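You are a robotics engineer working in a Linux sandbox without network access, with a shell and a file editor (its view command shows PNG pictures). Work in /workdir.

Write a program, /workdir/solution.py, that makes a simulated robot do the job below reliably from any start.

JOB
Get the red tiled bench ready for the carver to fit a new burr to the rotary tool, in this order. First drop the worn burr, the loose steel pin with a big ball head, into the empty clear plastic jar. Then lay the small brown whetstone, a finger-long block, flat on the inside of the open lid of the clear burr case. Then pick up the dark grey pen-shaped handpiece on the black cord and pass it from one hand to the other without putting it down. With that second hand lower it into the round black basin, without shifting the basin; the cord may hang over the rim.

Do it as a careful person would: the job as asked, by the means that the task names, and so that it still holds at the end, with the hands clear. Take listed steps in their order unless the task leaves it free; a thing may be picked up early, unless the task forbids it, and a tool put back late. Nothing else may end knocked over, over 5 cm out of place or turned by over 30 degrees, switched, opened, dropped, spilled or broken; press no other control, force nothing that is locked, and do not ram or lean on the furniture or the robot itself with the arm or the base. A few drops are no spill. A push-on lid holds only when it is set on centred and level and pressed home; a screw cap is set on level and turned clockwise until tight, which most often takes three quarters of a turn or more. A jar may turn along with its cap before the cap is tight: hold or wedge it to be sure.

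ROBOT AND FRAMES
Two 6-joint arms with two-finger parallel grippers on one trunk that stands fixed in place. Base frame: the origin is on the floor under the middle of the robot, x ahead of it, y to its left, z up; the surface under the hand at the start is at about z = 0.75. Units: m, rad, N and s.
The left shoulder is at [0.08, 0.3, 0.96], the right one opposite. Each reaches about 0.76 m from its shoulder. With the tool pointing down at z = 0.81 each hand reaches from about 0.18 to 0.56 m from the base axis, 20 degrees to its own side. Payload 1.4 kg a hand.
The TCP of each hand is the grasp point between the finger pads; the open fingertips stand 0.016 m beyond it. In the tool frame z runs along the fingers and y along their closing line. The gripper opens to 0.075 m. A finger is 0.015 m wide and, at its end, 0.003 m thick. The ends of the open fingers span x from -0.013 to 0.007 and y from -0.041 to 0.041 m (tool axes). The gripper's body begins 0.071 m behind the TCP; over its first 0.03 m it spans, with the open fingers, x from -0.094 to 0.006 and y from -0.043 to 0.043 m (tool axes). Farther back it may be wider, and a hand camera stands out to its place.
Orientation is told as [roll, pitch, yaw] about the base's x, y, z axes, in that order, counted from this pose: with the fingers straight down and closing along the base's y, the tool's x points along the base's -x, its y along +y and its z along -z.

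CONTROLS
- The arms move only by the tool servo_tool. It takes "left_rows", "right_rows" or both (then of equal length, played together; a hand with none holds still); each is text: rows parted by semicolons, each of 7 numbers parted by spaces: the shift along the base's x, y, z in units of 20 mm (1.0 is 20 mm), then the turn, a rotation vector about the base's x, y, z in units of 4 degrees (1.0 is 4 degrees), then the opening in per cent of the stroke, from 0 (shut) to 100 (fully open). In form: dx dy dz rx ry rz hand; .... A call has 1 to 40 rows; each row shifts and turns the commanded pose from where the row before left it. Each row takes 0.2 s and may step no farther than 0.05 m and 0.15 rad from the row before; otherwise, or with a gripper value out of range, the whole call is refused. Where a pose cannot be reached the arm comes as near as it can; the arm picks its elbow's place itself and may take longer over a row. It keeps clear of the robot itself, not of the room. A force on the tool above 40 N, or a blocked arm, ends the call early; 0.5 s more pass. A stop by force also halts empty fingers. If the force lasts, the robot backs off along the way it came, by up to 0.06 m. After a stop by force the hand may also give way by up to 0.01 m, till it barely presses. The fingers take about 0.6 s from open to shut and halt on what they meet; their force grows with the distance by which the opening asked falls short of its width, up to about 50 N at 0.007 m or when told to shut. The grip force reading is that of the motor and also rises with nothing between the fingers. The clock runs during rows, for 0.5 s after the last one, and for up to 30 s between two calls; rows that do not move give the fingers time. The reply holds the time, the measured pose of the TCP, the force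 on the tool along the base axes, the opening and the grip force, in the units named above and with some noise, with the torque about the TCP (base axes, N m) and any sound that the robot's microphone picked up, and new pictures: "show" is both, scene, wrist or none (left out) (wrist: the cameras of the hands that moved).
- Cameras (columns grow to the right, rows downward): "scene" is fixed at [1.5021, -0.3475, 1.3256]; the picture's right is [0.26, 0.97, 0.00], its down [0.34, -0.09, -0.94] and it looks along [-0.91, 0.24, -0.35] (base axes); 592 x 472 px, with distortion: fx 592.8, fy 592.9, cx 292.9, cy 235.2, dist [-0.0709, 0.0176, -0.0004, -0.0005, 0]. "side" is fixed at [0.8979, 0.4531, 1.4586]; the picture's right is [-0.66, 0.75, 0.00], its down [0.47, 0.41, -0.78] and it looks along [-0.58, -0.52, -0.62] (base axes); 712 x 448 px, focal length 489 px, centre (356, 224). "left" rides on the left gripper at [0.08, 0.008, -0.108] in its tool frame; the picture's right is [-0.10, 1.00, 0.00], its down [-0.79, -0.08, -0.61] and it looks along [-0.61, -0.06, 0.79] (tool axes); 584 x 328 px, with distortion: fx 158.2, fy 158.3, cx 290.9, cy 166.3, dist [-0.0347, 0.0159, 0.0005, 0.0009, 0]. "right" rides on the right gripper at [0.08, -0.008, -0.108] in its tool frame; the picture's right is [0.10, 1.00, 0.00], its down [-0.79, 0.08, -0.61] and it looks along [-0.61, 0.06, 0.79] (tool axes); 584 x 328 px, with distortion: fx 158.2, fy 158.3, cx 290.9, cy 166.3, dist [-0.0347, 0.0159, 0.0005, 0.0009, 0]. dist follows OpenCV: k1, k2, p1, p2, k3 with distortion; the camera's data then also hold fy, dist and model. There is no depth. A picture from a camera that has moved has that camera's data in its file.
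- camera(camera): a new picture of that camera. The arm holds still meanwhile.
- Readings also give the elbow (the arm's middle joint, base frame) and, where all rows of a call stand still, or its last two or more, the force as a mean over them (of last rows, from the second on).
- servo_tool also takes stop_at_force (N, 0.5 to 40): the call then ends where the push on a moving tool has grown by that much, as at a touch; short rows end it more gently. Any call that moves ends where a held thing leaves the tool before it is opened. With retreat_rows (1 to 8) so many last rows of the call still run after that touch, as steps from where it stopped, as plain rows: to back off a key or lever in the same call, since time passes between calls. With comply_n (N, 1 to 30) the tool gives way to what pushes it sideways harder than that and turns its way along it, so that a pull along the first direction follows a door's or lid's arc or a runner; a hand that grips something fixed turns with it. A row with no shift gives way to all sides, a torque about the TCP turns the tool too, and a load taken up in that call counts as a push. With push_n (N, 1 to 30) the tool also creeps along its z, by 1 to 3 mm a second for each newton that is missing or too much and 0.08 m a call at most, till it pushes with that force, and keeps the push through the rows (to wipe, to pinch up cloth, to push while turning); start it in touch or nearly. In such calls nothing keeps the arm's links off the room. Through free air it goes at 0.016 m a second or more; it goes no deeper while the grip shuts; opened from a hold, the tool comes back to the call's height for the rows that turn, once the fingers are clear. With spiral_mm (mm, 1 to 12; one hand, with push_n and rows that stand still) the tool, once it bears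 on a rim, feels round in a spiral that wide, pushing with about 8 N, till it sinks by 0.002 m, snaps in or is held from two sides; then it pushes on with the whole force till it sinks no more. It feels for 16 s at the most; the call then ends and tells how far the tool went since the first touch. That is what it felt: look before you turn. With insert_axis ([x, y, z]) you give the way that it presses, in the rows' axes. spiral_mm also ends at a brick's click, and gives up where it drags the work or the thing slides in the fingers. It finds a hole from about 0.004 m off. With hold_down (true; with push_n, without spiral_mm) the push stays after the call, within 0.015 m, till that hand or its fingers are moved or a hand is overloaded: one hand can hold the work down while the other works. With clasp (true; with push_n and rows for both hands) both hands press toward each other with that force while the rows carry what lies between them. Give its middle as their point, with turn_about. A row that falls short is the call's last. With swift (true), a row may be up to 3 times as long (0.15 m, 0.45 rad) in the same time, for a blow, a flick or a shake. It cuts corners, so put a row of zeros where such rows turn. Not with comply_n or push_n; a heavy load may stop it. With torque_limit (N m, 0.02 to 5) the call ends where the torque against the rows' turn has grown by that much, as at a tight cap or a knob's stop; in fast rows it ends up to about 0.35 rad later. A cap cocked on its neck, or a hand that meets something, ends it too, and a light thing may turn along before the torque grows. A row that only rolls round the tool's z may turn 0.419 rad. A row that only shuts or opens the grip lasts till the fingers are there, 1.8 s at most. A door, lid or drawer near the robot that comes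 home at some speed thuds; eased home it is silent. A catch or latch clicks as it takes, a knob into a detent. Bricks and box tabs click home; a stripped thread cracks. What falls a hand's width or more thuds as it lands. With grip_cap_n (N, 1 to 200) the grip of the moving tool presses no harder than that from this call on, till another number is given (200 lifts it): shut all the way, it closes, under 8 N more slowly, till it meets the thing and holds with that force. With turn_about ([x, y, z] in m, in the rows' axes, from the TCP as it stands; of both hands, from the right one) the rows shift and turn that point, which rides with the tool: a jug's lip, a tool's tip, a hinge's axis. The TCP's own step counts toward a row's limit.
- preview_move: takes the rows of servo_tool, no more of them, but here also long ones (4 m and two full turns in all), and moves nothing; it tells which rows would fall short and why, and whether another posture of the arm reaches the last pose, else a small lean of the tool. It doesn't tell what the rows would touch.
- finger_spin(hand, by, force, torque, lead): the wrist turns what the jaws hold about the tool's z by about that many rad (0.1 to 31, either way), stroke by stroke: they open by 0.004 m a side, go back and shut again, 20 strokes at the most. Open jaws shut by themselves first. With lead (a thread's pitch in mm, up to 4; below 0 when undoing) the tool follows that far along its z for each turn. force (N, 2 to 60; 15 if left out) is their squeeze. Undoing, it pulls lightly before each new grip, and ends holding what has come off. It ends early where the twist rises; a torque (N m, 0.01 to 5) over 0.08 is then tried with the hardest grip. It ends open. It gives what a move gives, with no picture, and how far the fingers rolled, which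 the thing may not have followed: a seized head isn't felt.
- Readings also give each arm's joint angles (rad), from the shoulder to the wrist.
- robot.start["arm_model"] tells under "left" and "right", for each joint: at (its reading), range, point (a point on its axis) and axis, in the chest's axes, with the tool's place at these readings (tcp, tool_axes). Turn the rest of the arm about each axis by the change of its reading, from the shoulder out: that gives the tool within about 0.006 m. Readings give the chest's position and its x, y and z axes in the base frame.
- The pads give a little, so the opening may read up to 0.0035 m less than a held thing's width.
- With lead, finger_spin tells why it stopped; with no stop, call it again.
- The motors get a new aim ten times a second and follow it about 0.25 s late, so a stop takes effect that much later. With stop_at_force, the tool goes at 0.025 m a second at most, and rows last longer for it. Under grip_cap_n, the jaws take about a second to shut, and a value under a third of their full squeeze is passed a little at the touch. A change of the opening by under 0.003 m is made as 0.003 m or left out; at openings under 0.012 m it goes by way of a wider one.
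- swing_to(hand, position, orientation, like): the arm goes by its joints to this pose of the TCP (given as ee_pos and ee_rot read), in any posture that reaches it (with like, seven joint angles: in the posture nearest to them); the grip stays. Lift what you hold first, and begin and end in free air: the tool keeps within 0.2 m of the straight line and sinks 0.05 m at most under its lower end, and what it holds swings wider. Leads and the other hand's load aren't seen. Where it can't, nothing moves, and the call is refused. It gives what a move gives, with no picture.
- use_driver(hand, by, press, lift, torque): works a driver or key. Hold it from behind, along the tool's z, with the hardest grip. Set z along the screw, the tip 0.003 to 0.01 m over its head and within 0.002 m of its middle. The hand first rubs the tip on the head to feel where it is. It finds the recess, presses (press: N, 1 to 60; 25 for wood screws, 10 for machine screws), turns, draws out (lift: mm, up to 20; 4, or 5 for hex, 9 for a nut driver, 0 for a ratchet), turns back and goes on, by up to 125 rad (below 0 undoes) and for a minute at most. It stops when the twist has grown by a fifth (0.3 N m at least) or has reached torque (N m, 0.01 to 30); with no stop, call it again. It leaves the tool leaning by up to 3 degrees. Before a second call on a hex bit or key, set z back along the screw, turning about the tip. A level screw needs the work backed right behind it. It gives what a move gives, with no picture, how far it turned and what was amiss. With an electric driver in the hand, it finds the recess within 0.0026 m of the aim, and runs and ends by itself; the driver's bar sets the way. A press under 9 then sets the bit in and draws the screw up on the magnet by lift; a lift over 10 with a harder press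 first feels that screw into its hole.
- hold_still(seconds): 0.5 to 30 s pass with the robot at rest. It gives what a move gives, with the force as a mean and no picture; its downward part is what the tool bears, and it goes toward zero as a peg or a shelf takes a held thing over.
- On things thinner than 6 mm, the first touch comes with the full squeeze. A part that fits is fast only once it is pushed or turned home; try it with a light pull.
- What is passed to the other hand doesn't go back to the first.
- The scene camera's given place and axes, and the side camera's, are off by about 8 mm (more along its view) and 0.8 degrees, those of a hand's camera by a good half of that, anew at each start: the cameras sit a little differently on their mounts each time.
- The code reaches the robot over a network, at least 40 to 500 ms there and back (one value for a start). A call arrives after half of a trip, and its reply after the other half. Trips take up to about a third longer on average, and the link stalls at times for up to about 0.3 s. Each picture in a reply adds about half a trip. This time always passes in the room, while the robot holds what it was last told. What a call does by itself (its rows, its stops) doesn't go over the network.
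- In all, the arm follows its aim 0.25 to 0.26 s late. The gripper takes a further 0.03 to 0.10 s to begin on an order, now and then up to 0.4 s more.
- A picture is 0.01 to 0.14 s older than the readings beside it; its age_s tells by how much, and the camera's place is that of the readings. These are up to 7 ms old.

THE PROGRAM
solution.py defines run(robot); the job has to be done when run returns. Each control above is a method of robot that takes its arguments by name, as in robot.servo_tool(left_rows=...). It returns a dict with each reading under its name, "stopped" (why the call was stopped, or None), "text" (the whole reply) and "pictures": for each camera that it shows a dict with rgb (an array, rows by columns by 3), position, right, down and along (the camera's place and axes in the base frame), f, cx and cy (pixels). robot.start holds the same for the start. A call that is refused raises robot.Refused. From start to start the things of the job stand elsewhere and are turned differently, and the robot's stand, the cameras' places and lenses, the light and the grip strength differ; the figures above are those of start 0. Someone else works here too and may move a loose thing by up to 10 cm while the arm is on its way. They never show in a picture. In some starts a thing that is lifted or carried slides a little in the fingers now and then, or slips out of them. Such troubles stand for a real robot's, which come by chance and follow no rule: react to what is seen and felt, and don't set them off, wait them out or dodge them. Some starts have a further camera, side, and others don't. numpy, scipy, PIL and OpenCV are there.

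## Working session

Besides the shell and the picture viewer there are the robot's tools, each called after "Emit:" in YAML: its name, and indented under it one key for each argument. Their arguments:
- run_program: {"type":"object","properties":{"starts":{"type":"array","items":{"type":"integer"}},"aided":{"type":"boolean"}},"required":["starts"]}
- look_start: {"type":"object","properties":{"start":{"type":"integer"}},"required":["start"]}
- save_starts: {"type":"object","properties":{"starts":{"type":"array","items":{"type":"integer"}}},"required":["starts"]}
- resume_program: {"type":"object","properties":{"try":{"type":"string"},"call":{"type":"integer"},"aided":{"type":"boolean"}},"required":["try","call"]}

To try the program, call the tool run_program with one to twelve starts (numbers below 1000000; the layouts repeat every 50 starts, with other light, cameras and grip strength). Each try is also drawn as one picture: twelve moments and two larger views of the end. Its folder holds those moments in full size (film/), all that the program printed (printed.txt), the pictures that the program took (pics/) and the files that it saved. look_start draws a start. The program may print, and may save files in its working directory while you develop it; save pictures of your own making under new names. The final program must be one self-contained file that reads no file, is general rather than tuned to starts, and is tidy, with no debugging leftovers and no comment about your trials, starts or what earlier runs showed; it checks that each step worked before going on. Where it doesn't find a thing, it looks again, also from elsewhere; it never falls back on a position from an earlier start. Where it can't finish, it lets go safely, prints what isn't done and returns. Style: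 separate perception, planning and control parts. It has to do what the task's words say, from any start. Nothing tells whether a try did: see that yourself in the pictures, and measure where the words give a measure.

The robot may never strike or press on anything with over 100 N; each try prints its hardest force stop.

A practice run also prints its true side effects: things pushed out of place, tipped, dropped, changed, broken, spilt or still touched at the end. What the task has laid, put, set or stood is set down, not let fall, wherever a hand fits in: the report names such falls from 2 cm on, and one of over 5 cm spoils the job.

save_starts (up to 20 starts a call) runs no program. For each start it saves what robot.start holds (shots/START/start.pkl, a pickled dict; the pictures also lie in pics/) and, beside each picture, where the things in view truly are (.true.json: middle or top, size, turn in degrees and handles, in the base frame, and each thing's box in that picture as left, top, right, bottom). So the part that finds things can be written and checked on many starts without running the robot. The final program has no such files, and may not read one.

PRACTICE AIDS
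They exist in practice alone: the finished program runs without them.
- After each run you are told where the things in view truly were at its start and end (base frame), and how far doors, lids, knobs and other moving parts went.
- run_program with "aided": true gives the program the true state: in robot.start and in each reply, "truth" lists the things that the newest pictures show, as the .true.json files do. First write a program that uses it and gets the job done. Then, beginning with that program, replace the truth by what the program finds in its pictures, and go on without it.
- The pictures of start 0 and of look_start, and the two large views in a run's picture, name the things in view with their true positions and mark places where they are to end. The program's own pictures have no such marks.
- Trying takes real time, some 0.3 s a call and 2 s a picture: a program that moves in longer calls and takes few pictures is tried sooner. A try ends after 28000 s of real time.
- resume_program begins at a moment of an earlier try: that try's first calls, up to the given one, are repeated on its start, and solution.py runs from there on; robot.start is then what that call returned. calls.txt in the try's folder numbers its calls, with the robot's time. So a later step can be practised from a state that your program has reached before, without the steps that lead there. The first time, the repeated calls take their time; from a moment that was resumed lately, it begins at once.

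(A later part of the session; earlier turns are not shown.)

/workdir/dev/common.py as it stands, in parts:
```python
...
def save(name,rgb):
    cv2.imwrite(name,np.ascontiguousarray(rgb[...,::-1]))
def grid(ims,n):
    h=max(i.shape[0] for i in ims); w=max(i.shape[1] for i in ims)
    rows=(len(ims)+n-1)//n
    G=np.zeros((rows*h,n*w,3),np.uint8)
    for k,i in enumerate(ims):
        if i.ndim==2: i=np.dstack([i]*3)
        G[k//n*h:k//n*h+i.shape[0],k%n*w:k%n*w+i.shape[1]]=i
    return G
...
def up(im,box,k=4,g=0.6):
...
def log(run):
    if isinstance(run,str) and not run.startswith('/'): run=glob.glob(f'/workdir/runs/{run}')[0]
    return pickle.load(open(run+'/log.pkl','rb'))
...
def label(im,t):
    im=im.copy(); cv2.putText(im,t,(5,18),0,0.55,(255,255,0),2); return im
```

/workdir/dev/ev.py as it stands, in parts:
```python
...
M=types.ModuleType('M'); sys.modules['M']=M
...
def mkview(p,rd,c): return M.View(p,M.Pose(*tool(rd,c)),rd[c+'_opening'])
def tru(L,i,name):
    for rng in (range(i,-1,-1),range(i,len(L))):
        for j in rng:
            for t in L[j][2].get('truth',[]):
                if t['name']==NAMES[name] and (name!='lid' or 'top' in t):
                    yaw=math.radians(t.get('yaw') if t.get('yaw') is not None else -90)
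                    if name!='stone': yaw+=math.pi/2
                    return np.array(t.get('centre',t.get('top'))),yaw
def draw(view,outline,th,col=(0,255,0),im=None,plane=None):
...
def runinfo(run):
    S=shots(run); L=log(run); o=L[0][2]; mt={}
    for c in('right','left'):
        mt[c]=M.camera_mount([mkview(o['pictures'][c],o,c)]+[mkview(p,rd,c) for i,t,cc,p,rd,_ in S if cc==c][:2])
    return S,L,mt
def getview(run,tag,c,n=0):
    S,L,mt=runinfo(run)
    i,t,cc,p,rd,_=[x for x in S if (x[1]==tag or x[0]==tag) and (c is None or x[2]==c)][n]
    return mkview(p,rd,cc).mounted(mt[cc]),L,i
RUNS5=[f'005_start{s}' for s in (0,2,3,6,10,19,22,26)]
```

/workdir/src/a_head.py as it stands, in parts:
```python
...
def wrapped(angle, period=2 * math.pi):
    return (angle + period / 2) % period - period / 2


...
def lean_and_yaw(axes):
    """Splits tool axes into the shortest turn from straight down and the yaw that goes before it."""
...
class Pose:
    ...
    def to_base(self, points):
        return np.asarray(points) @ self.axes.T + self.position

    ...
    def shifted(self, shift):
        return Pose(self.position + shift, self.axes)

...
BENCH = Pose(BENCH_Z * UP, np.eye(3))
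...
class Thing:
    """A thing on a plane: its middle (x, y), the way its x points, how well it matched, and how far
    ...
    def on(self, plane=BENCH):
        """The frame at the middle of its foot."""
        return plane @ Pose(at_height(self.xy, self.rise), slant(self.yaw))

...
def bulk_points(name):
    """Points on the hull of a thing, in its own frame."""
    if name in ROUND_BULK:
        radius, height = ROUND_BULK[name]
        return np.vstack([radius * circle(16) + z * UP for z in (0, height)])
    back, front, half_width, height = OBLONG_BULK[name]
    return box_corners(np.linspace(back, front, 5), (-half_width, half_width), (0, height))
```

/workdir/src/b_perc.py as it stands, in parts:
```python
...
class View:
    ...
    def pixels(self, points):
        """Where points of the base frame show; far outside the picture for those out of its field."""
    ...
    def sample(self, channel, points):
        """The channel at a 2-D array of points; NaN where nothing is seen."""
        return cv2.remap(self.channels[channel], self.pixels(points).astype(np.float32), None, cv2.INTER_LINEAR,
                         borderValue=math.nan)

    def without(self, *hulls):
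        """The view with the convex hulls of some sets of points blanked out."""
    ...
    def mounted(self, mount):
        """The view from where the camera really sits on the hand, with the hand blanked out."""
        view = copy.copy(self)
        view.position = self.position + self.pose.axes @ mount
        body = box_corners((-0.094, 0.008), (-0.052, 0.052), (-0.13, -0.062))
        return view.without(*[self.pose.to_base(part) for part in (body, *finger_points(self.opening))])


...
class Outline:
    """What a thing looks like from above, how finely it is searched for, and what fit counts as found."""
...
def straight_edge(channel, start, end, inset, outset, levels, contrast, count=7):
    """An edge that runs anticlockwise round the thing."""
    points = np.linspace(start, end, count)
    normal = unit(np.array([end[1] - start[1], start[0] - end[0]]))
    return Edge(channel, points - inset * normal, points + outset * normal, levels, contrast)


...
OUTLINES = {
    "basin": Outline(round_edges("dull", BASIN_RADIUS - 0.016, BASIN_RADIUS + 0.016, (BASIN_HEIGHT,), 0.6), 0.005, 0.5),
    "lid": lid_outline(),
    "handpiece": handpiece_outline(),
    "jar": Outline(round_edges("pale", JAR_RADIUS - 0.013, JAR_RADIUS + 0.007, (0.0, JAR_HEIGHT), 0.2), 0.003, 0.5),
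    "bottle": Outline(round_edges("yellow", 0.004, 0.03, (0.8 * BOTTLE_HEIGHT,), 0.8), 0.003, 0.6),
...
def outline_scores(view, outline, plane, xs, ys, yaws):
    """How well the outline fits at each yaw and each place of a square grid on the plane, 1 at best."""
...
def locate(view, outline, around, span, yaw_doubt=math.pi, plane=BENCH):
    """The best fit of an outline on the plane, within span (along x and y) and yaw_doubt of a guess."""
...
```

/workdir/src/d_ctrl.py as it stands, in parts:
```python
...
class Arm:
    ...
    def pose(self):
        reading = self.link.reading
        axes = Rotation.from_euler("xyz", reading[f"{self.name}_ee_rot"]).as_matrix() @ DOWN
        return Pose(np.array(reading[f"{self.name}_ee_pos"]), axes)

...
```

View /tmp/a.png

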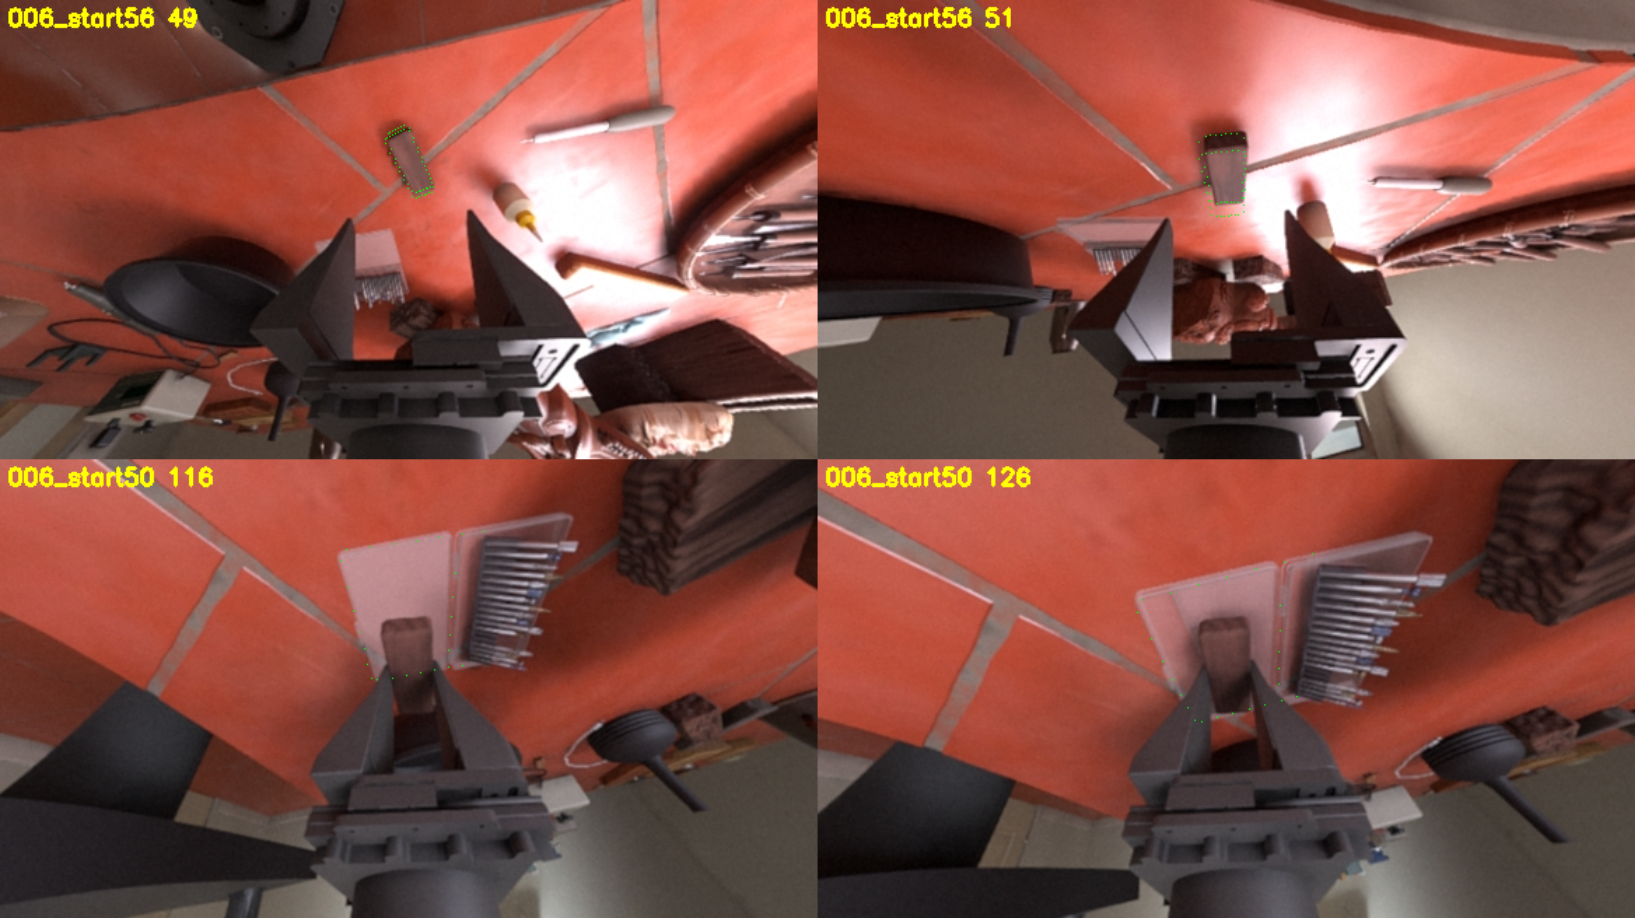

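```bash
cd /workdir && cat > /tmp/a.py <<'E'
import sys; sys.path.insert(0,'/workdir/dev')
from ev import *
L=log('006_start50')
for i in list(range(83,96))+list(range(186,207)):
    n,k,o=L[i]
    t=[t for t in o.get('truth',[]) if t['name']=='small whetstone']
    print(i,n,k['tag'][-30:],o.get('time_s'),np.round(o.get('left_ee_pos',0),3),o.get('left_opening'),o.get('left_wrist_force'),t and (t[0]['centre'],t[0].get('yaw')), 'rows',k.get('left_rows','').count(';')+1)
print(L[86][2]['text'][:900])
E
python /tmp/a.py; cat runs/006_start50/printed.txt
```

```text
83 servo_tool stone_onto_lid/pick/close_on 141.3 [0.32  0.271 0.766] 0.0274 [0.8, 0.3, 7.4] ([0.321, 0.265, 0.757], 95.0) rows 5
84 servo_tool stone_onto_lid/pick 143.5 [0.315 0.272 0.801] 0.0274 [-0.2, 0.4, -2.0] ([0.315, 0.266, 0.791], 95.0) rows 7
85 camera e_onto_lid/pick/look_past_load None 0 None None ([0.315, 0.266, 0.791], 95.0) rows 1
86 servo_tool stone_onto_lid/home_in 146.3 [0.366 0.262 0.893] 0.0 [1.0, -0.6, -0.1] ([0.292, 0.285, 0.757], 82.0) rows 17
87 servo_tool recover/recover 148.0 [0.366 0.262 0.893] 0.0 [0.0, 0.3, -0.2] ([0.292, 0.285, 0.757], 82.0) rows 1
88 servo_tool recover/recover 149.8 [0.366 0.262 0.893] 0.0 [-0.4, 0.0, -0.7] ([0.292, 0.285, 0.757], 82.0) rows 1
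89 servo_tool recover/recover/rest 151.6 [0.366 0.262 0.893] 0.0 [-1.3, 0.0, 0.1] ([0.292, 0.285, 0.757], 82.0) rows 1
90 servo_tool recover/recover/release 153.7 [0.366 0.262 0.893] 0.0578 [0.1, 0.4, 0.4] ([0.292, 0.285, 0.757], 82.0) rows 5
91 servo_tool recover/recover 155.5 [0.362 0.27  0.927] 0.0578 [0.0, -1.0, -2.4] ([0.292, 0.285, 0.757], 82.0) rows 5
92 servo_tool recover/recover 157.4 [0.362 0.271 0.927] 0.0745 [0.1, -1.1, -1.6] ([0.292, 0.285, 0.757], 82.0) rows 5
93 servo_tool recover/recover/rest 161.6 [0.33  0.298 0.947] 0.0745 [1.4, 0.3, -0.2] ([0.292, 0.285, 0.757], 82.0) rows 17
94 servo_tool stone_onto_lid/find 164.2 [0.509 0.231 0.904] 0.0745 [-8.5, 2.0, -1.5] ([0.292, 0.285, 0.757], 82.0) rows 9
95 camera stone_onto_lid/find None 0 None None ([0.292, 0.285, 0.757], 82.0) rows 1
186 camera stone_onto_lid/look_past_load None 0 None None ([0.512, 0.22, 0.764], -93.0) rows 1
187 servo_tool recover/recover 314.8 [0.511 0.227 0.78 ] 0.027 [2.3, -0.1, 2.4] ([0.512, 0.22, 0.764], -93.0) rows 1
188 servo_tool recover/recover 316.6 [0.511 0.227 0.78 ] 0.027 [0.3, -1.1, 1.9] ([0.513, 0.22, 0.764], -94.0) rows 1
189 servo_tool recover/recover/rest 318.3 [0.511 0.227 0.78 ] 0.027 [0.5, -1.4, 1.9] ([0.513, 0.22, 0.764], -94.0) rows 1
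190 servo_tool recover/recover 322.1 [0.505 0.229 0.898] 0.027 [-0.7, -0.4, -2.4] ([0.506, 0.221, 0.881], -94.0) rows 15
191 servo_tool let_go 330.9 [0.294 0.278 0.841] 0.027 [-2.1, -0.5, 0.5] ([0.294, 0.283, 0.825], 83.0) rows 40
192 servo_tool let_go 332.0 [0.294 0.278 0.821] 0.027 [-0.6, -0.3, 0.0] ([0.295, 0.283, 0.805], 83.0) rows 2
193 servo_tool let_go/feel_down 334.2 [0.291 0.278 0.776] 0.027 [-0.3, 0.2, 0.7] ([0.292, 0.284, 0.76], 84.0) rows 7
194 servo_tool let_go/feel_down 335.6 [0.291 0.278 0.775] 0.027 [-2.3, 0.1, 4.6] ([0.291, 0.284, 0.759], 84.0) rows 3
195 servo_tool let_go/feel_down 336.9 [0.291 0.279 0.774] 0.027 [-2.3, 0.4, 7.4] ([0.292, 0.285, 0.758], 84.0) rows 3
196 servo_tool let_go/feel_down 338.3 [0.291 0.279 0.772] 0.027 [-2.2, 0.5, 11.4] ([0.292, 0.285, 0.757], 84.0) rows 3
197 servo_tool let_go/feel_down 339.7 [0.292 0.279 0.772] 0.027 [-3.9, 0.1, 14.2] ([0.292, 0.285, 0.757], 84.0) rows 3
198 servo_tool let_go/feel_down 341.1 [0.292 0.279 0.772] 0.027 [-3.9, 0.8, 16.8] ([0.292, 0.285, 0.757], 84.0) rows 3
199 servo_tool let_go/feel_down 342.2 [0.292 0.279 0.772] 0.027 [-3.0, 0.4, 13.8] ([0.292, 0.285, 0.757], 84.0) rows 2
200 servo_tool let_go/release 344.6 [0.291 0.279 0.773] 0.0578 [-0.1, -0.1, 0.6] ([0.29, 0.285, 0.757], 84.0) rows 5
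201 servo_tool let_go/recover/recover 346.4 [0.291 0.279 0.773] 0.0578 [-0.2, -0.1, 0.6] ([0.29, 0.285, 0.757], 84.0) rows 1
202 servo_tool let_go/recover/recover 348.1 [0.291 0.279 0.773] 0.0578 [-0.2, 0.2, 0.4] ([0.29, 0.285, 0.757], 84.0) rows 1
203 servo_tool let_go/recover/recover/rest 349.9 [0.291 0.279 0.773] 0.0578 [-0.8, -1.0, 0.8] ([0.29, 0.285, 0.757], 84.0) rows 1
204 servo_tool let_go/recover/recover 351.7 [0.287 0.272 0.799] 0.0578 [-0.4, 1.5, -2.5] ([0.29, 0.285, 0.757], 84.0) rows 5
205 servo_tool let_go/recover/recover 353.7 [0.287 0.272 0.8  ] 0.0749 [-0.8, -0.3, -1.1] ([0.29, 0.285, 0.757], 84.0) rows 5
206 servo_tool let_go/recover/recover/rest 359.1 [0.331 0.3   0.95 ] 0.0749 [-4.0, -0.2, -1.8] ([0.29, 0.285, 0.757], 84.0) rows 23
time_s: 146.3
left_ee_pos: [0.3657, 0.2617, 0.893]
left_ee_rot: [0.028, -0.215, -1.503]
left_wrist_force: [1.0, -0.6, -0.1]
left_moment: [0.0, -0.01, 0.02]
left_opening: 0.0
left_grip_force: 38.2
left_joint angles: [0.152, 0.155, 0.0, 1.986, 0.923, 1.368, -1.34]
left_elbow: [0.12, 0.2912, 1.2209]
right_ee_pos: [0.3337, -0.298, 0.9493]
right_ee_rot: [0.007, 0.005, 0.007]
right_wrist_force: [0.1, -0.8, -0.7]
right_moment: [-0.05, 0.02, 0.04]
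right_opening: 0.0749
right_grip_force: 0.0
right_joint angles: [0.003, 0.185, 0.0, 1.747, 1.216, 1.564, -0.003]
right_elbow: [0.1281, -0.2999, 1.22]
left joints allow a turn about the tool's z of: [0.698, -3.665]
chest position: [0.0001, -0.0001, 0.9601]
chest axes: [[1.0, 0.0, 0.0], [0.0, 1.0, 0.0], [0.0, 0.0, 1.0]]
stopped in row 7 (left hand): the held thing left the tool; the commanded pose is now the measured one
Setback in laying the whetstone on the lid: the left arm stopped: stopped in row 7 (left hand): the held thing left the tool; the commanded pose is now the measured one.
Setback in laying the whetstone on the lid: the lid has moved.
Setback in laying the whetstone on the lid: the lid has moved.
Setback in laying the whetstone on the lid: the lid has moved.
Setback in laying the whetstone on the lid: the lid has moved.
Setback in laying the whetstone on the lid: the lid has moved.
Not done: laying the whetstone on the lid; passing the handpiece and lowering it into the basin.
```

```bash
cd /workdir && cat >> dev/ev.py <<'E'
def allviews(runs):
    for run in runs:
        S,L,mt=runinfo(run)
        for i,t,cc,p,rd,_ in S:
            if cc in('left','right'): yield run,i,t,mkview(p,rd,cc).mounted(mt[cc]),L
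E
cat > /tmp/a.py <<'E'
import sys; sys.path.insert(0,'/workdir/dev')
from ev import *
W=(0.6,1.0,1.5,2.5)
rows=[]
for run,i,tag,v,L in allviews(RUNS5+['006_start50','006_start56']):
    t=tru(L,i,'stone')
    if t is None or abs(t[0][2]-0.757)>0.002 or v.opening<0.04: continue
    uv=v.pixels(t[0][None])[0]
    if not(60<uv[0]<520 and 30<uv[1]<220) or np.linalg.norm(t[0]-v.position)>0.4: continue
    if np.isnan(v.sample('dull',t[0][None,None])).any(): continue
    if run=='006_start56' and i>60: continue
    out=[]
    for w in W:
        vv=M.copy.copy(v); vv.channels=dict(v.channels); vv.channels['dull']=(v.channels['pale']+w*v.channels['dark'])*(1.0/(0.7+0.5*w))
        th=M.locate(vv,M.OUTLINES['stone'],M.Thing(t[0][:2]),0.13)
        e=np.linalg.norm(th.xy-t[0][:2])
        # best false
        o=M.OUTLINES['stone']; xs=t[0][0]+o.step*np.arange(-43,44); ys=t[0][1]+o.step*np.arange(-43,44)
        sc=M.outline_scores(vv,o,M.BENCH,xs,ys,np.radians(np.arange(0,180,7.5))).max(0)
        far=np.hypot(*np.meshgrid(xs-th.xy[0],ys-th.xy[1],indexing='ij'))>0.05
        out+=[th.score,e*1000,sc[far].max()]
    rows.append(out)
    if min(out[::3])<0.85 or max(out[2::3])>0.6: print(run[4:],i,tag[-14:],' | '.join('%.2f %2.0f %.2f'%tuple(out[3*k:3*k+3]) for k in range(len(W))))
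R=np.array(rows); print(len(R)); print(R.mean(0).round(2)); print(R.min(0).round(2)); print(R.max(0).round(2))
E
time python /tmp/a.py
```

```text
start0 43 stone far 0.98  3 0.61 | 0.98  3 0.66 | 0.97  3 0.69 | 0.96  3 0.71
start0 46 stone near 0.98  3 0.73 | 0.98  3 0.79 | 0.98  3 0.85 | 0.98  3 0.90
start3 6 survey1 0.72 12 0.41 | 0.80 13 0.41 | 0.84 14 0.41 | 0.88 14 0.42
start6 6 survey1 0.86 31 0.44 | 0.88 32 0.44 | 0.88 33 0.57 | 0.89 33 0.69
start6 42 stone far 0.96 18 0.47 | 0.97 19 0.45 | 0.98 20 0.60 | 0.98 21 0.70
start10 42 stone far 0.96  6 0.61 | 0.95  6 0.71 | 0.95  7 0.77 | 0.95  7 0.83
start10 45 stone near 0.97  5 0.63 | 0.96  5 0.74 | 0.96  6 0.79 | 0.96  6 0.84
start26 6 survey1 0.80 20 0.42 | 0.88 20 0.42 | 0.92 20 0.47 | 0.95 21 0.57
start26 48 stone near 0.84  6 0.45 | 0.88  5 0.44 | 0.91  5 0.44 | 0.94  5 0.45
start50 9 ey/survey_with 0.97  5 0.50 | 0.96  5 0.62 | 0.95  6 0.69 | 0.94  6 0.74
start50 25 ey/survey_with 0.97  5 0.58 | 0.96  5 0.60 | 0.95  6 0.67 | 0.94  7 0.74
start50 69 _lid/pick/find 0.96  4 0.63 | 0.96  4 0.66 | 0.95  4 0.67 | 0.95  4 0.68
start50 71 d/pick/home_in 0.97  3 0.74 | 0.98  3 0.81 | 0.98  3 0.86 | 0.98  3 0.89
start50 82 _onto_lid/pick 0.96  4 0.62 | 0.95  4 0.63 | 0.94  4 0.64 | 0.92  4 0.65
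start50 97 _lid/pick/find 0.91  1 0.57 | 0.86  2 0.59 | 0.79  2 0.60 | 0.69  3 0.62
start50 110 _onto_lid/pick 0.98  3 0.45 | 0.99  3 0.50 | 1.00  4 0.56 | 1.00  4 0.61
start56 9 ey/survey_with 0.95 25 0.69 | 0.96 25 0.70 | 0.97 26 0.70 | 0.97 26 0.69
start56 49 _lid/pick/find 0.96 17 0.61 | 0.97 18 0.63 | 0.97 18 0.64 | 0.97 19 0.64
start56 51 d/pick/home_in 0.48 20 0.44 | 0.59 26 0.45 | 0.72 26 0.46 | 0.84 26 0.46
35
[0.93 8.05 0.51 0.94 8.57 0.53 0.94 8.91 0.56 0.94 9.28 0.59]
[0.48 1.08 0.4  0.59 1.6  0.37 0.72 1.9  0.39 0.69 2.16 0.41]
[ 0.99 30.65  0.74  0.99 31.76  0.81  1.   32.57  0.86  1.   33.23  0.9 ]
real	0m14.671s
user	0m13.178s
sys	0m1.868s
```

```bash
cd /workdir && cat > /tmp/a.py <<'E'
import sys; sys.path.insert(0,'/workdir/dev')
from ev import *
name=sys.argv[1]
W=((0.6,9),(0.6,0.6),(0.8,0.5),(0.8,0.35))
rows=[]
Z={'stone':0.757,'handpiece':0.764,'basin':None}[name]
for run,i,tag,v,L in allviews(RUNS5+['006_start50','006_start56']):
    t=tru(L,i,name)
    if t is None or (Z and abs(t[0][2]-Z)>0.003) or v.opening<0.04: continue
    uv=v.pixels(t[0][None])[0]
    if not(60<uv[0]<520 and 30<uv[1]<220) or np.linalg.norm(t[0]-v.position)>0.42: continue
    if np.isnan(v.sample('dull',t[0][None,None])).any(): continue
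    if run=='006_start56' and i>60: continue
    out=[]
    for w,c in W:
        vv=M.copy.copy(v); vv.channels=dict(v.channels); p=v.channels['pale']
        vv.channels['dull']=np.minimum(p,np.nanpercentile(p,15)+c)+w*v.channels['dark']
        o=M.OUTLINES[name]
        th=M.locate(vv,o,M.Thing(t[0][:2]),0.13,1.4 if name=='handpiece' else math.pi)
        e=np.linalg.norm(th.xy-t[0][:2])
        n=int(0.13/o.step); xs=t[0][0]+o.step*np.arange(-n,n+1); ys=t[0][1]+o.step*np.arange(-n,n+1)
        sc=M.outline_scores(vv,o,M.BENCH,xs,ys,np.radians(np.arange(-90,90,6)) if o.period else [0]).max(0)
        far=np.hypot(*np.meshgrid(xs-th.xy[0],ys-th.xy[1],indexing='ij'))>0.05
        out+=[th.score,e*1000,sc[far].max()]
    rows.append(out)
    if min(out[::3])<0.8 or max(out[2::3])>0.7: print(run[4:],i,tag[-14:],' | '.join('%.2f %2.0f %.2f'%tuple(out[3*k:3*k+3]) for k in range(len(W))))
R=np.array(rows); print(len(R)); print(R.mean(0).round(2)); print(R.min(0).round(2)); print(R.max(0).round(2))
E
(python /tmp/a.py stone > /tmp/o1 &  python /tmp/a.py handpiece > /tmp/o2; wait); cat /tmp/o1 /tmp/o2
```

```text
start0 46 stone near 0.98  3 0.74 | 0.98  3 0.79 | 0.98  3 0.84 | 0.94  3 0.83
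start3 6 survey1 0.72 12 0.44 | 0.72 12 0.44 | 0.79 13 0.44 | 0.72 13 0.44
start10 45 stone near 0.97  5 0.65 | 0.97  5 0.68 | 0.98  5 0.78 | 0.95  5 0.78
start50 71 d/pick/home_in 0.97  3 0.74 | 0.97  3 0.79 | 0.98  3 0.82 | 0.94  3 0.80
start56 9 ey/survey_with 0.95 25 0.74 | 0.95 25 0.73 | 0.97 25 0.74 | 0.94 25 0.73
start56 51 d/pick/home_in 0.48 20 0.45 | 0.49 12 0.44 | 0.55 26 0.46 | 0.55 27 0.46
35
[0.93 8.05 0.52 0.93 7.83 0.52 0.94 8.42 0.54 0.9  8.62 0.54]
[0.48 1.08 0.4  0.49 1.08 0.41 0.55 1.3  0.39 0.55 1.36 0.39]
[ 0.99 30.65  0.74  0.99 30.65  0.79  0.99 30.98  0.84  0.99 31.93  0.83]
start0 2 survey1 0.92 15 0.51 | 0.84 14 0.50 | 0.81 13 0.52 | 0.71 13 0.49
start0 4 survey2 0.93  9 0.56 | 0.87  8 0.52 | 0.84  8 0.54 | 0.76  8 0.51
start0 11 burr far 0.89 10 0.49 | 0.72 22 0.45 | 0.70 26 0.46 | 0.59 28 0.45
start0 40 jar check 0.82  4 0.52 | 0.70 15 0.57 | 0.74 15 0.66 | 0.71 16 0.64
start0 78 pen far 0.93  6 0.57 | 0.87  5 0.55 | 0.86  5 0.56 | 0.77  5 0.54
start0 81 pen near 0.87  2 0.56 | 0.82  0 0.54 | 0.79  0 0.55 | 0.69  1 0.53
start2 2 survey1 0.88  8 0.62 | 0.76 10 0.57 | 0.67 11 0.57 | 0.61 25 0.51
start2 4 survey2 0.85  4 0.61 | 0.76  4 0.54 | 0.71  5 0.53 | 0.62  7 0.50
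start2 11 burr far 0.87 12 0.56 | 0.69 12 0.51 | 0.56 24 0.51 | 0.53 42 0.49
start2 39 jar check 0.80 19 0.51 | 0.76 17 0.52 | 0.82 16 0.55 | 0.80 16 0.52
start2 76 pen far 0.89  5 0.65 | 0.80  8 0.57 | 0.75  9 0.58 | 0.63  9 0.55
start2 79 pen near 0.86  4 0.68 | 0.77  6 0.58 | 0.73  7 0.58 | 0.64  8 0.55
start3 2 survey1 0.81 17 0.53 | 0.65 16 0.49 | 0.70 19 0.54 | 0.71 19 0.52
start3 4 survey2 0.84 11 0.62 | 0.66 18 0.52 | 0.65 30 0.54 | 0.64 29 0.52
start3 11 burr far 0.85  4 0.54 | 0.64 13 0.49 | 0.55 18 0.48 | 0.52 36 0.49
start3 37 jar check 0.66 10 0.51 | 0.68 11 0.49 | 0.76 12 0.56 | 0.75 12 0.54
start3 80 pen far 0.80 13 0.56 | 0.72 13 0.54 | 0.59 48 0.53 | 0.55 19 0.49
start3 83 pen near 0.80 38 0.61 | 0.67 38 0.53 | 0.60 38 0.55 | 0.58 13 0.49
start6 2 survey1 0.86 15 0.61 | 0.70 15 0.54 | 0.64 15 0.54 | 0.64 16 0.50
start6 4 survey2 0.91 10 0.61 | 0.82 10 0.53 | 0.78  9 0.57 | 0.65  8 0.54
start6 11 burr far 0.80 14 0.56 | 0.64 15 0.49 | 0.60 21 0.52 | 0.60 22 0.52
start6 39 jar check 0.80  7 0.49 | 0.76 12 0.50 | 0.82 12 0.53 | 0.80 13 0.52
start6 78 pen far 0.91  7 0.60 | 0.79  6 0.53 | 0.74  6 0.51 | 0.65 16 0.51
start6 81 pen near 0.92  3 0.65 | 0.83  2 0.54 | 0.79  2 0.53 | 0.69 15 0.50
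start10 4 survey2 0.84  4 0.60 | 0.68 10 0.52 | 0.76 12 0.59 | 0.76 12 0.58
start10 11 burr far 0.87  5 0.53 | 0.68 19 0.51 | 0.60 23 0.49 | 0.53 12 0.49
start10 39 jar check 0.80 10 0.49 | 0.76 12 0.51 | 0.83 13 0.55 | 0.82 13 0.54
start10 80 pen far 0.90  3 0.63 | 0.78  5 0.57 | 0.80 20 0.59 | 0.80 21 0.58
start10 83 pen near 0.90  1 0.68 | 0.76  3 0.61 | 0.71 11 0.53 | 0.68 12 0.52
start19 2 survey1 0.85  7 0.57 | 0.64  7 0.49 | 0.57 25 0.50 | 0.49 124 0.47
start19 4 survey2 0.90  2 0.57 | 0.75  1 0.51 | 0.64 11 0.50 | 0.51 53 0.51
start19 11 burr far 0.86  9 0.67 | 0.66  9 0.50 | 0.54 109 0.51 | 0.51 121 0.45
start19 39 jar check 0.76  7 0.54 | 0.70  9 0.52 | 0.79 10 0.57 | 0.79 10 0.57
start19 76 pen far 0.84  6 0.61 | 0.74 15 0.55 | 0.60  1 0.55 | 0.54 50 0.52
start19 79 pen near 0.70 38 0.62 | 0.55 48 0.52 | 0.54 48 0.49 | 0.51 49 0.47
start22 4 survey2 0.78  5 0.55 | 0.64  4 0.51 | 0.72  9 0.58 | 0.70  8 0.53
start22 11 burr far 0.79 10 0.47 | 0.66 10 0.46 | 0.54 15 0.47 | 0.54 15 0.48
start22 41 jar check 0.78  6 0.51 | 0.74  5 0.50 | 0.81  6 0.52 | 0.80  6 0.51
start22 79 pen far 0.86 10 0.60 | 0.72 11 0.52 | 0.62  5 0.54 | 0.57  5 0.50
start22 82 pen near 0.82  5 0.63 | 0.54 46 0.52 | 0.61  4 0.51 | 0.58 13 0.51
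start26 2 survey1 0.80 13 0.52 | 0.61 14 0.51 | 0.62 13 0.54 | 0.61 13 0.50
start26 4 survey2 0.88  6 0.49 | 0.68  6 0.47 | 0.62 16 0.48 | 0.58 17 0.46
start26 11 burr far 0.86 15 0.52 | 0.74 15 0.50 | 0.68 14 0.52 | 0.48 39 0.49
start26 42 jar check 0.77 30 0.54 | 0.71 27 0.51 | 0.79 27 0.55 | 0.78 27 0.54
start26 80 pen far 0.87  2 0.56 | 0.75  2 0.51 | 0.62 19 0.50 | 0.56 12 0.47
start26 83 pen near 0.84  9 0.59 | 0.70  9 0.56 | 0.62 25 0.55 | 0.53 52 0.50
start50 3 ey/survey_with 0.61 16 0.49 | 0.55 33 0.49 | 0.54 37 0.52 | 0.56 13 0.52
start50 5 ey/survey_with 0.90  9 0.59 | 0.81  8 0.53 | 0.76  6 0.52 | 0.62 18 0.49
start50 15 ey/survey_with 0.68 38 0.54 | 0.54 38 0.51 | 0.61 44 0.54 | 0.60 45 0.54
start50 17 ey/survey_with 0.90  9 0.60 | 0.80  8 0.53 | 0.76  6 0.52 | 0.62 20 0.50
start50 19 ey/survey_with 0.74 20 0.47 | 0.71 23 0.49 | 0.79 22 0.53 | 0.77 23 0.52
start50 34 _jar/pick/find 0.89 15 0.52 | 0.78 13 0.46 | 0.69 15 0.47 | 0.52 27 0.50
start50 36 r/pick/home_in 0.50 89 0.44 | 0.48 89 0.42 | 0.49 106 0.42 | 0.47 109 0.40
start56 3 ey/survey_with 0.82 10 0.53 | 0.60 20 0.49 | 0.70  3 0.52 | 0.71  3 0.51
start56 5 ey/survey_with 0.91 10 0.61 | 0.83  9 0.54 | 0.79  8 0.55 | 0.67  7 0.53
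start56 14 _jar/pick/find 0.88 16 0.59 | 0.73 17 0.51 | 0.63 17 0.51 | 0.56 11 0.48
56
[ 0.83 12.17  0.56  0.71 14.94  0.52  0.69 19.11  0.53  0.64 24.21  0.51]
[0.5  0.67 0.44 0.48 0.43 0.42 0.49 0.1  0.42 0.47 0.72 0.4 ]
[  0.93  88.75   0.68   0.87  88.52   0.61   0.86 108.65   0.66   0.82
 124.     0.64]
```

```bash
cd /workdir && cat > /tmp/a.py <<'E'
import sys; sys.path.insert(0,'/workdir/dev')
from ev import *
v,L,i=getview('006_start56',51,None)
t=tru(L,i,'stone')
ims=[]
for w in (0.6,2.5):
    vv=M.copy.copy(v); vv.channels=dict(v.channels); vv.channels['dull']=(v.channels['pale']+w*v.channels['dark'])*(1.0/(0.7+0.5*w))
    th=M.locate(vv,M.OUTLINES['stone'],M.Thing(t[0][:2]),0.13)
    print(th)
    ims.append(up(draw(v,M.OUTLINES['stone'],th),(240,70,350,175),4,1))
    c=np.nan_to_num(vv.channels['dull'],nan=np.nanmedian(vv.channels['dull'])); c=c[70:175,240:350]; c=((c-c.min())/np.ptp(c)*255).astype(np.uint8)
    ims.append(cv2.resize(c,None,fx=4,fy=4))
save('/tmp/a.png',grid(ims,4))
print(v.pose.position, np.degrees(M.lean_and_yaw(v.pose.axes)[0]))
E
python /tmp/a.py
```

```text
Thing(xy=array([0.33495065, 0.35374085]), yaw=np.float64(-1.576711217288113), score=0.4826071560382843, rise=0.0)
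Thing(xy=array([0.31262063, 0.31948275]), yaw=np.float64(0.390751937449493), score=0.8416900038719177, rise=0.0)
[0.3147 0.3205 0.8067] [  8.85524142 -26.76344807   0.        ]
```

View /tmp/a.png

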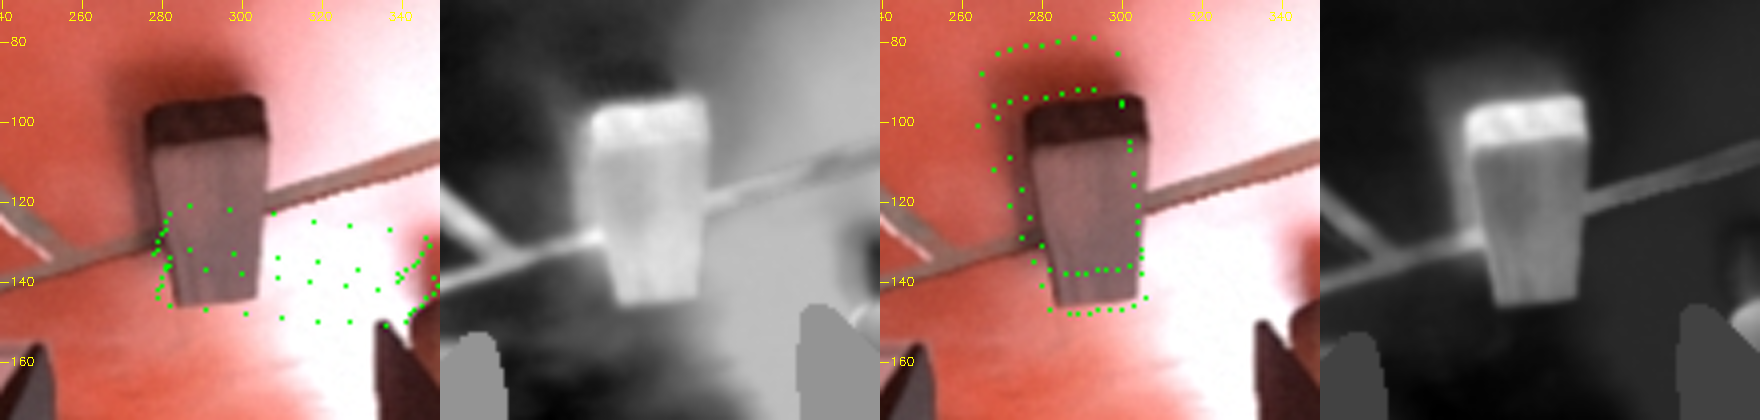

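```bash
cd /workdir && cat > /tmp/a.py <<'E'
import sys; sys.path.insert(0,'/workdir/dev')
from ev import *
def so(ge,gs,con=0.25):
    x,y=M.STONE_LENGTH/2,M.STONE_WIDTH/2
    lv=(0.0,M.STONE_HEIGHT)
    edges=[M.straight_edge('dull',(s*(ge-x),-s*y),(s*(x-ge),-s*y),gs,gs,lv,con) for s in(1,-1)]+[M.straight_edge('dull',(s*x,s*(gs-y)),(s*x,s*(y-gs)),ge,ge,lv,con) for s in(1,-1)]
    return M.Outline(edges,0.003,0.68,math.pi,math.radians(7.5))
W=((0.6,0.0045,0.0045),(1.0,0.0045,0.0045),(1.0,0.008,0.0045),(1.0,0.008,0.006),(1.0,0.011,0.006),(1.3,0.009,0.006))
rows=[]
for run,i,tag,v,L in allviews(RUNS5+['006_start50','006_start56']):
    t=tru(L,i,'stone')
    if t is None or abs(t[0][2]-0.757)>0.002 or v.opening<0.04: continue
    uv=v.pixels(t[0][None])[0]
    if not(60<uv[0]<520 and 30<uv[1]<220) or np.linalg.norm(t[0]-v.position)>0.4: continue
    if np.isnan(v.sample('dull',t[0][None,None])).any(): continue
    if run=='006_start56' and i>60: continue
    out=[]
    for w,ge,gs in W:
        vv=M.copy.copy(v); vv.channels=dict(v.channels); vv.channels['dull']=(v.channels['pale']+w*v.channels['dark'])
        o=so(ge,gs)
        th=M.locate(vv,o,M.Thing(t[0][:2]),0.13)
        e=np.linalg.norm(th.xy-t[0][:2])
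        xs=t[0][0]+o.step*np.arange(-43,44); ys=t[0][1]+o.step*np.arange(-43,44)
        sc=M.outline_scores(vv,o,M.BENCH,xs,ys,np.radians(np.arange(0,180,7.5))).max(0)
        far=np.hypot(*np.meshgrid(xs-th.xy[0],ys-th.xy[1],indexing='ij'))>0.05
        out+=[th.score,e*1000,sc[far].max(),abs(math.degrees(M.wrapped(th.yaw-t[1],math.pi)))]
    rows.append(out)
    if min(out[::4])<0.85 or max(out[2::4])>0.8: print(run[4:],i,' | '.join('%.2f %2.0f %.2f %.0f'%tuple(out[4*k:4*k+4]) for k in range(len(W))))
R=np.array(rows); print(len(R)); np.set_printoptions(linewidth=200,suppress=True); print(R.mean(0).round(2).reshape(-1,4))
E
time python /tmp/a.py
```

```text
start0 43 0.98  3 0.61 1 | 0.99  3 0.69 0 | 0.99  2 0.73 1 | 0.99  2 0.79 1 | 0.99  3 0.80 1 | 1.00  2 0.85 1
start0 46 0.98  3 0.73 0 | 0.99  3 0.82 0 | 0.99  3 0.82 0 | 0.99  3 0.87 1 | 0.99  3 0.89 1 | 1.00  2 0.93 1
start3 6 0.72 12 0.41 2 | 0.84 13 0.42 5 | 0.87 14 0.45 5 | 0.93 15 0.46 6 | 0.94 17 0.46 5 | 0.97 16 0.46 6
start10 42 0.96  6 0.61 1 | 0.97  6 0.76 2 | 0.97  8 0.81 2 | 0.99  8 0.88 2 | 0.99 11 0.91 3 | 0.99 10 0.94 3
start10 45 0.97  5 0.63 0 | 0.98  5 0.78 0 | 0.98  6 0.80 1 | 0.99  7 0.86 1 | 0.99  7 0.92 2 | 1.00  8 0.93 2
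start26 6 0.80 20 0.42 0 | 0.92 20 0.43 3 | 0.95 20 0.51 3 | 0.97 21 0.55 0 | 0.96 18 0.65 0 | 0.99 21 0.72 0
start26 48 0.84  6 0.45 2 | 0.92  5 0.45 2 | 0.98  9 0.45 1 | 0.99  9 0.49 4 | 1.00  9 0.52 1 | 1.00  8 0.58 1
start50 9 0.97  5 0.50 1 | 0.98  5 0.66 0 | 0.98  5 0.74 1 | 0.99  5 0.74 1 | 0.99  7 0.77 2 | 0.99  6 0.82 1
start50 25 0.97  5 0.58 1 | 0.98  5 0.65 1 | 0.98  5 0.72 1 | 0.99  5 0.74 2 | 0.99  7 0.83 2 | 0.99  6 0.80 2
start50 69 0.96  4 0.63 0 | 0.98  4 0.68 1 | 0.98  4 0.76 1 | 0.99  4 0.79 1 | 0.99  4 0.79 1 | 0.99  5 0.81 1
start50 71 0.97  3 0.74 0 | 0.99  3 0.85 0 | 0.99  4 0.88 0 | 1.00  4 0.94 1 | 1.00  3 0.94 2 | 1.00  4 0.97 2
start50 82 0.96  4 0.62 1 | 0.97  3 0.64 1 | 0.97  4 0.76 0 | 0.99  4 0.78 2 | 0.98  5 0.87 2 | 0.99  4 0.81 2
start56 51 0.48 20 0.44 76 | 0.64 26 0.46 9 | 0.81 22 0.50 4 | 0.80 22 0.53 4 | 0.96 22 0.54 4 | 0.97 23 0.53 4
35
[[0.93 8.05 0.51 4.44]
 [0.96 8.59 0.55 2.72]
 [0.97 8.94 0.6  2.46]
 [0.98 9.02 0.63 2.83]
 [0.98 9.51 0.65 3.11]
 [0.99 9.5  0.68 2.75]]
real	0m18.733s
user	0m17.148s
sys	0m1.799s
```

```bash
cd /workdir && cat > /tmp/a.py <<'E'
import sys; sys.path.insert(0,'/workdir/dev')
from ev import *
v,L,i=getview('006_start56',51,None)
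t=tru(L,i,'stone')
for w in (0.6,1.0):
  vv=M.copy.copy(v); vv.channels=dict(v.channels); vv.channels['dull']=(v.channels['pale']+w*v.channels['dark'])
  for rise in (0,-0.01,-0.02,-0.03):
    th=M.locate(vv,M.OUTLINES['stone'],M.Thing(t[0][:2]),0.05,plane=M.BENCH.shifted(rise*M.UP))
    print(w,rise,th.xy.round(3),round(th.score,2),round(math.degrees(th.yaw)))
ims=[]
for run,i in (('006_start50',71),('005_start10',45),('005_start10',42),('006_start56',9)):
    v,L,i=getview(run,i,None); t=tru(L,i,'stone')
    v.channels=dict(v.channels); v.channels['dull']=(v.channels['pale']+1.0*v.channels['dark'])
    th=M.locate(v,M.OUTLINES['stone'],M.Thing(t[0][:2]),0.05)
    vv=v.without(th.on().to_base(M.bulk_points('stone')*1.3))
    f=M.locate(vv,M.OUTLINES['stone'],M.Thing(t[0][:2]),0.13)
    ims.append(label(draw(v,M.OUTLINES['stone'],f),'%.2f'%f.score))
save('/tmp/a.png',grid(ims,2))
E
python /tmp/a.py
```

```text
0.6 0 [0.335 0.354] 0.48 -90
0.6 -0.01 [0.33  0.326] 0.59 14
0.6 -0.02 [0.34  0.329] 0.74 16
0.6 -0.03 [0.352 0.333] 0.68 17
1.0 0 [0.312 0.319] 0.64 23
1.0 -0.01 [0.328 0.325] 0.78 17
1.0 -0.02 [0.34  0.328] 0.88 18
1.0 -0.03 [0.352 0.332] 0.76 22
```

View /tmp/a.png

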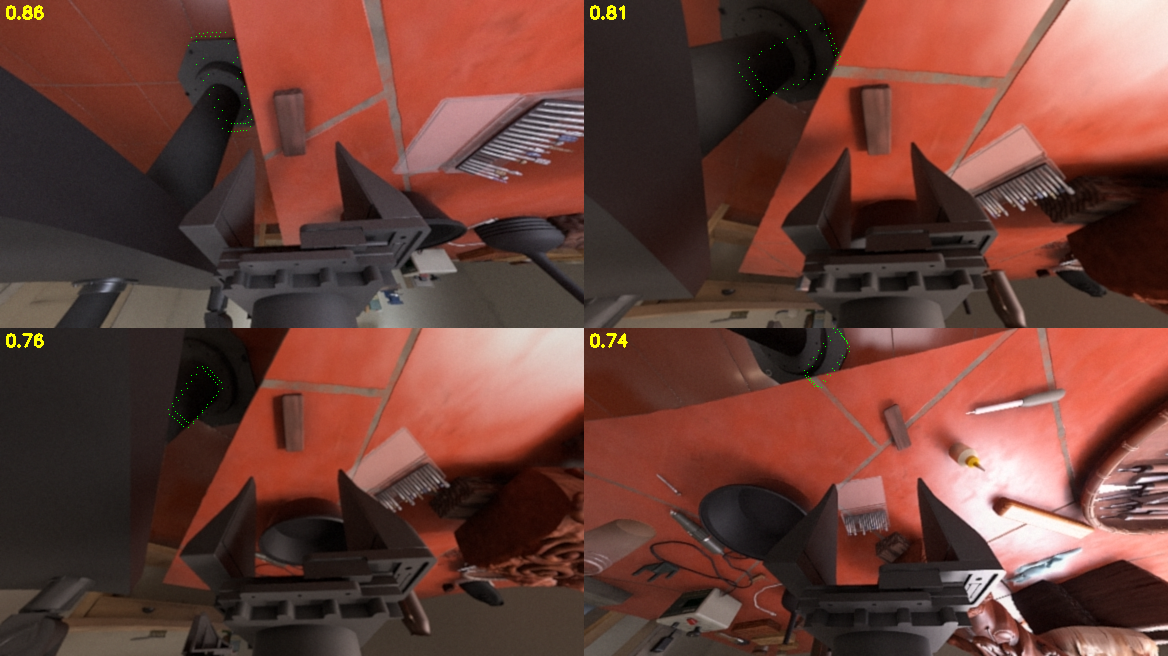

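```bash
cd /workdir && cat > /tmp/a.py <<'E'
import sys; sys.path.insert(0,'/workdir/dev')
from ev import *
name=sys.argv[1]; w=float(sys.argv[2])
Z={'stone':0.757,'handpiece':0.764,'lid':None}[name]
rows=[]
for run,i,tag,v,L in allviews(RUNS5+['006_start50','006_start56']):
    t=tru(L,i,name)
    if t is None or (Z and abs(t[0][2]-Z)>0.003) or (v.opening<0.04 and name!='lid'): continue
    uv=v.pixels(t[0][None])[0]
    if not(100<uv[0]<480 and 30<uv[1]<200) or np.linalg.norm(t[0]-v.position)>0.3: continue
    if run=='006_start56' and i>60 or run=='006_start50' and i>135: continue
    v.channels=dict(v.channels); v.channels['dull']=(v.channels['pale']+w*v.channels['dark'])
    o=M.OUTLINES[name]
    R=np.array((-0.03,-0.02,-0.01,0,0.01,0.02,0.03))
    F=[M.locate(v,o,M.Thing(t[0][:2],t[1]),0.045,0.3,M.BENCH.shifted(r*M.UP)) for r in R]
    s=np.array([f.score for f in F])-0.02*(R/0.01)**2/2; wt=np.exp((s-s.max())/0.025); wt/=wt.sum()
    xy=wt@np.array([f.xy for f in F])
    e0=(F[3].xy-t[0][:2])*1000; e1=(xy-t[0][:2])*1000
    rows.append([F[3].score,s.max(),np.linalg.norm(e0),np.linalg.norm(e1),abs(wt@R)*1000])
    if abs(wt@R)>0.006 or np.linalg.norm(e1)>20: print(run[4:],i,tag[-10:],'%.2f %.2f'%(F[3].score,s.max()),e0.round(),e1.round(),round(wt@R*1000))
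R=np.array(rows); print(name,w,len(R),R.mean(0).round(2),R.min(0).round(2))
E
(python /tmp/a.py stone 1.0 > /tmp/o1; python /tmp/a.py lid 1.0 >> /tmp/o1) & (python /tmp/a.py handpiece 0.6 > /tmp/o2; python /tmp/a.py handpiece 1.0 | tail -1 >> /tmp/o2); wait; cat /tmp/o1 /tmp/o2
```

```text
start3 40 stone far 0.92 0.96 [-3. -4.] [-8. -3.] 12
start26 48 stone near 0.92 0.97 [ 5. -2.] [5. 3.] 12
start50 97 /pick/find 0.90 0.90 [-1. -1.] [-1. -1.] 6
start56 51 ck/home_in 0.64 0.84 [-22. -15.] [ 5. -6.] -19
stone 1.0 24 [0.96 0.97 6.41 5.8  3.81] [0.64 0.84 1.6  0.72 0.01]
start0 46 stone near 0.96 0.99 [-6.  1.] [-12.   7.] 7
start0 75 lid check 0.84 0.92 [-1.  1.] [-5.  0.] 12
start0 127 basin near 0.49 0.50 [-26.  -3.] [-29. -30.] -11
start2 62 lid near 0.67 0.73 [ 1. -2.] [2. 3.] 9
start2 73 lid check 0.76 0.85 [6. 1.] [1. 1.] 13
start2 124 basin near 0.46 0.46 [50. -2.] [10.  9.] -9
start3 62 lid far 0.83 0.84 [-4. -2.] [-4. -0.] 9
start3 66 lid near 0.61 0.68 [-5.  5.] [-2.  8.] 13
start3 77 lid check 0.75 0.81 [10. -4.] [ 0. -4.] 15
start3 127 basin near 0.56 0.56 [24. 10.] [22. 10.] 1
start6 8 survey2 0.79 0.80 [-16. -11.] [-17. -12.] 6
start6 59 lid far 0.71 0.72 [-17.  -4.] [-17.  -2.] 10
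start6 62 lid near 0.67 0.69 [-7.  8.] [-5.  9.] 7
start6 75 lid check 0.66 0.74 [-18.  -6.] [-18.  -5.] 10
start10 62 lid far 0.67 0.69 [-4.  6.] [-5.  8.] 11
start10 77 lid check 0.74 0.80 [4. 6.] [-2.  6.] 12
start10 124 basin near 0.45 0.57 [-12.  49.] [-34. -49.] -11
start19 59 lid far 0.80 0.81 [-3.  3.] [-4.  5.] 7
start19 62 lid near 0.68 0.72 [2. 1.] [3. 6.] 7
start19 73 lid check 0.87 0.92 [-1.  3.] [-4.  4.] 9
start19 126 basin near 0.45 0.48 [-36.  24.] [-19.  14.] 2
start22 47 stone near 0.63 0.65 [-10.   2.] [-3.  6.] -6
start22 60 stone held 0.56 0.61 [-10.   0.] [1. 6.] -9
start22 62 lid far 0.72 0.74 [-5.  1.] [-6.  3.] 9
start22 76 lid check 0.78 0.83 [4. 3.] [-3.  3.] 12
start22 125 basin near 0.46 0.49 [39. 16.] [32. 16.] 1
start26 62 lid far 0.84 0.87 [-4. -5.] [-4. -2.] 9
start26 65 lid near 0.71 0.76 [-5.  2.] [-3.  6.] 10
start26 77 lid check 0.96 0.96 [ 1. -7.] [ 0. -6.] 7
start50 67 o_lid/find 0.95 0.95 [-4. -1.] [-5. -1.] 6
start50 71 ck/home_in 0.96 0.99 [-5.  2.] [-12.   9.] 8
start50 116 _past_load 0.70 0.71 [-0.  1.] [1. 4.] 7
start50 126 _past_load 0.60 0.73 [ 1. -1.] [4. 5.] 10
start50 134 _past_load 0.73 0.73 [ 0. -1.] [1. 2.] 7
start56 51 ck/home_in 0.55 0.57 [-22.   0.] [-5. -7.] -8
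lid 1.0 55 [ 0.72  0.75 11.04 10.48  6.49] [0.45 0.46 0.55 1.58 0.36]
start3 11 burr far 0.86 0.87 [-3. -3.] [-8. -1.] 7
start3 37 jar check 0.66 0.68 [ -1. -10.] [ 3. -5.] -8
start3 83 pen near 0.79 0.79 [38. -0.] [26.  0.] 1
start6 11 burr far 0.80 0.86 [ 3. 14.] [-10.  15.] 10
start19 11 burr far 0.86 0.87 [-9. -2.] [-16.  -1.] 6
start19 79 pen near 0.70 0.73 [38.  1.] [21.  1.] 4
handpiece 0.6 25 [0.83 0.84 9.54 8.9  3.69] [0.48 0.48 0.67 1.12 0.29]
handpiece 1.0 25 [ 0.84  0.85 10.89 10.84  4.66] [0.49 0.49 0.88 2.21 0.59]
```

```bash
cd /workdir && cat > /tmp/a.py <<'E'
import sys; sys.path.insert(0,'/workdir/dev')
from ev import *
ims=[]
for run,i in (('005_start3',83),('005_start19',79),('005_start3',80),('005_start19',76)):
    v,L,i=getview(run,i,None); t=tru(L,i,'handpiece')
    th=M.locate(v,M.OUTLINES['handpiece'],M.Thing(t[0][:2]),0.06,0.5)
    im=draw(v,M.OUTLINES['handpiece'],th)
    im=draw(v,M.OUTLINES['handpiece'],M.Thing(t[0][:2],t[1]),(0,255,255),im)
    ims.append(label(up(im,(220,30,360,230),3,0.7),'%.2f'%th.score))
save('/tmp/a.png',grid(ims,4))
E
python /tmp/a.py
```

```text
(no output)
```

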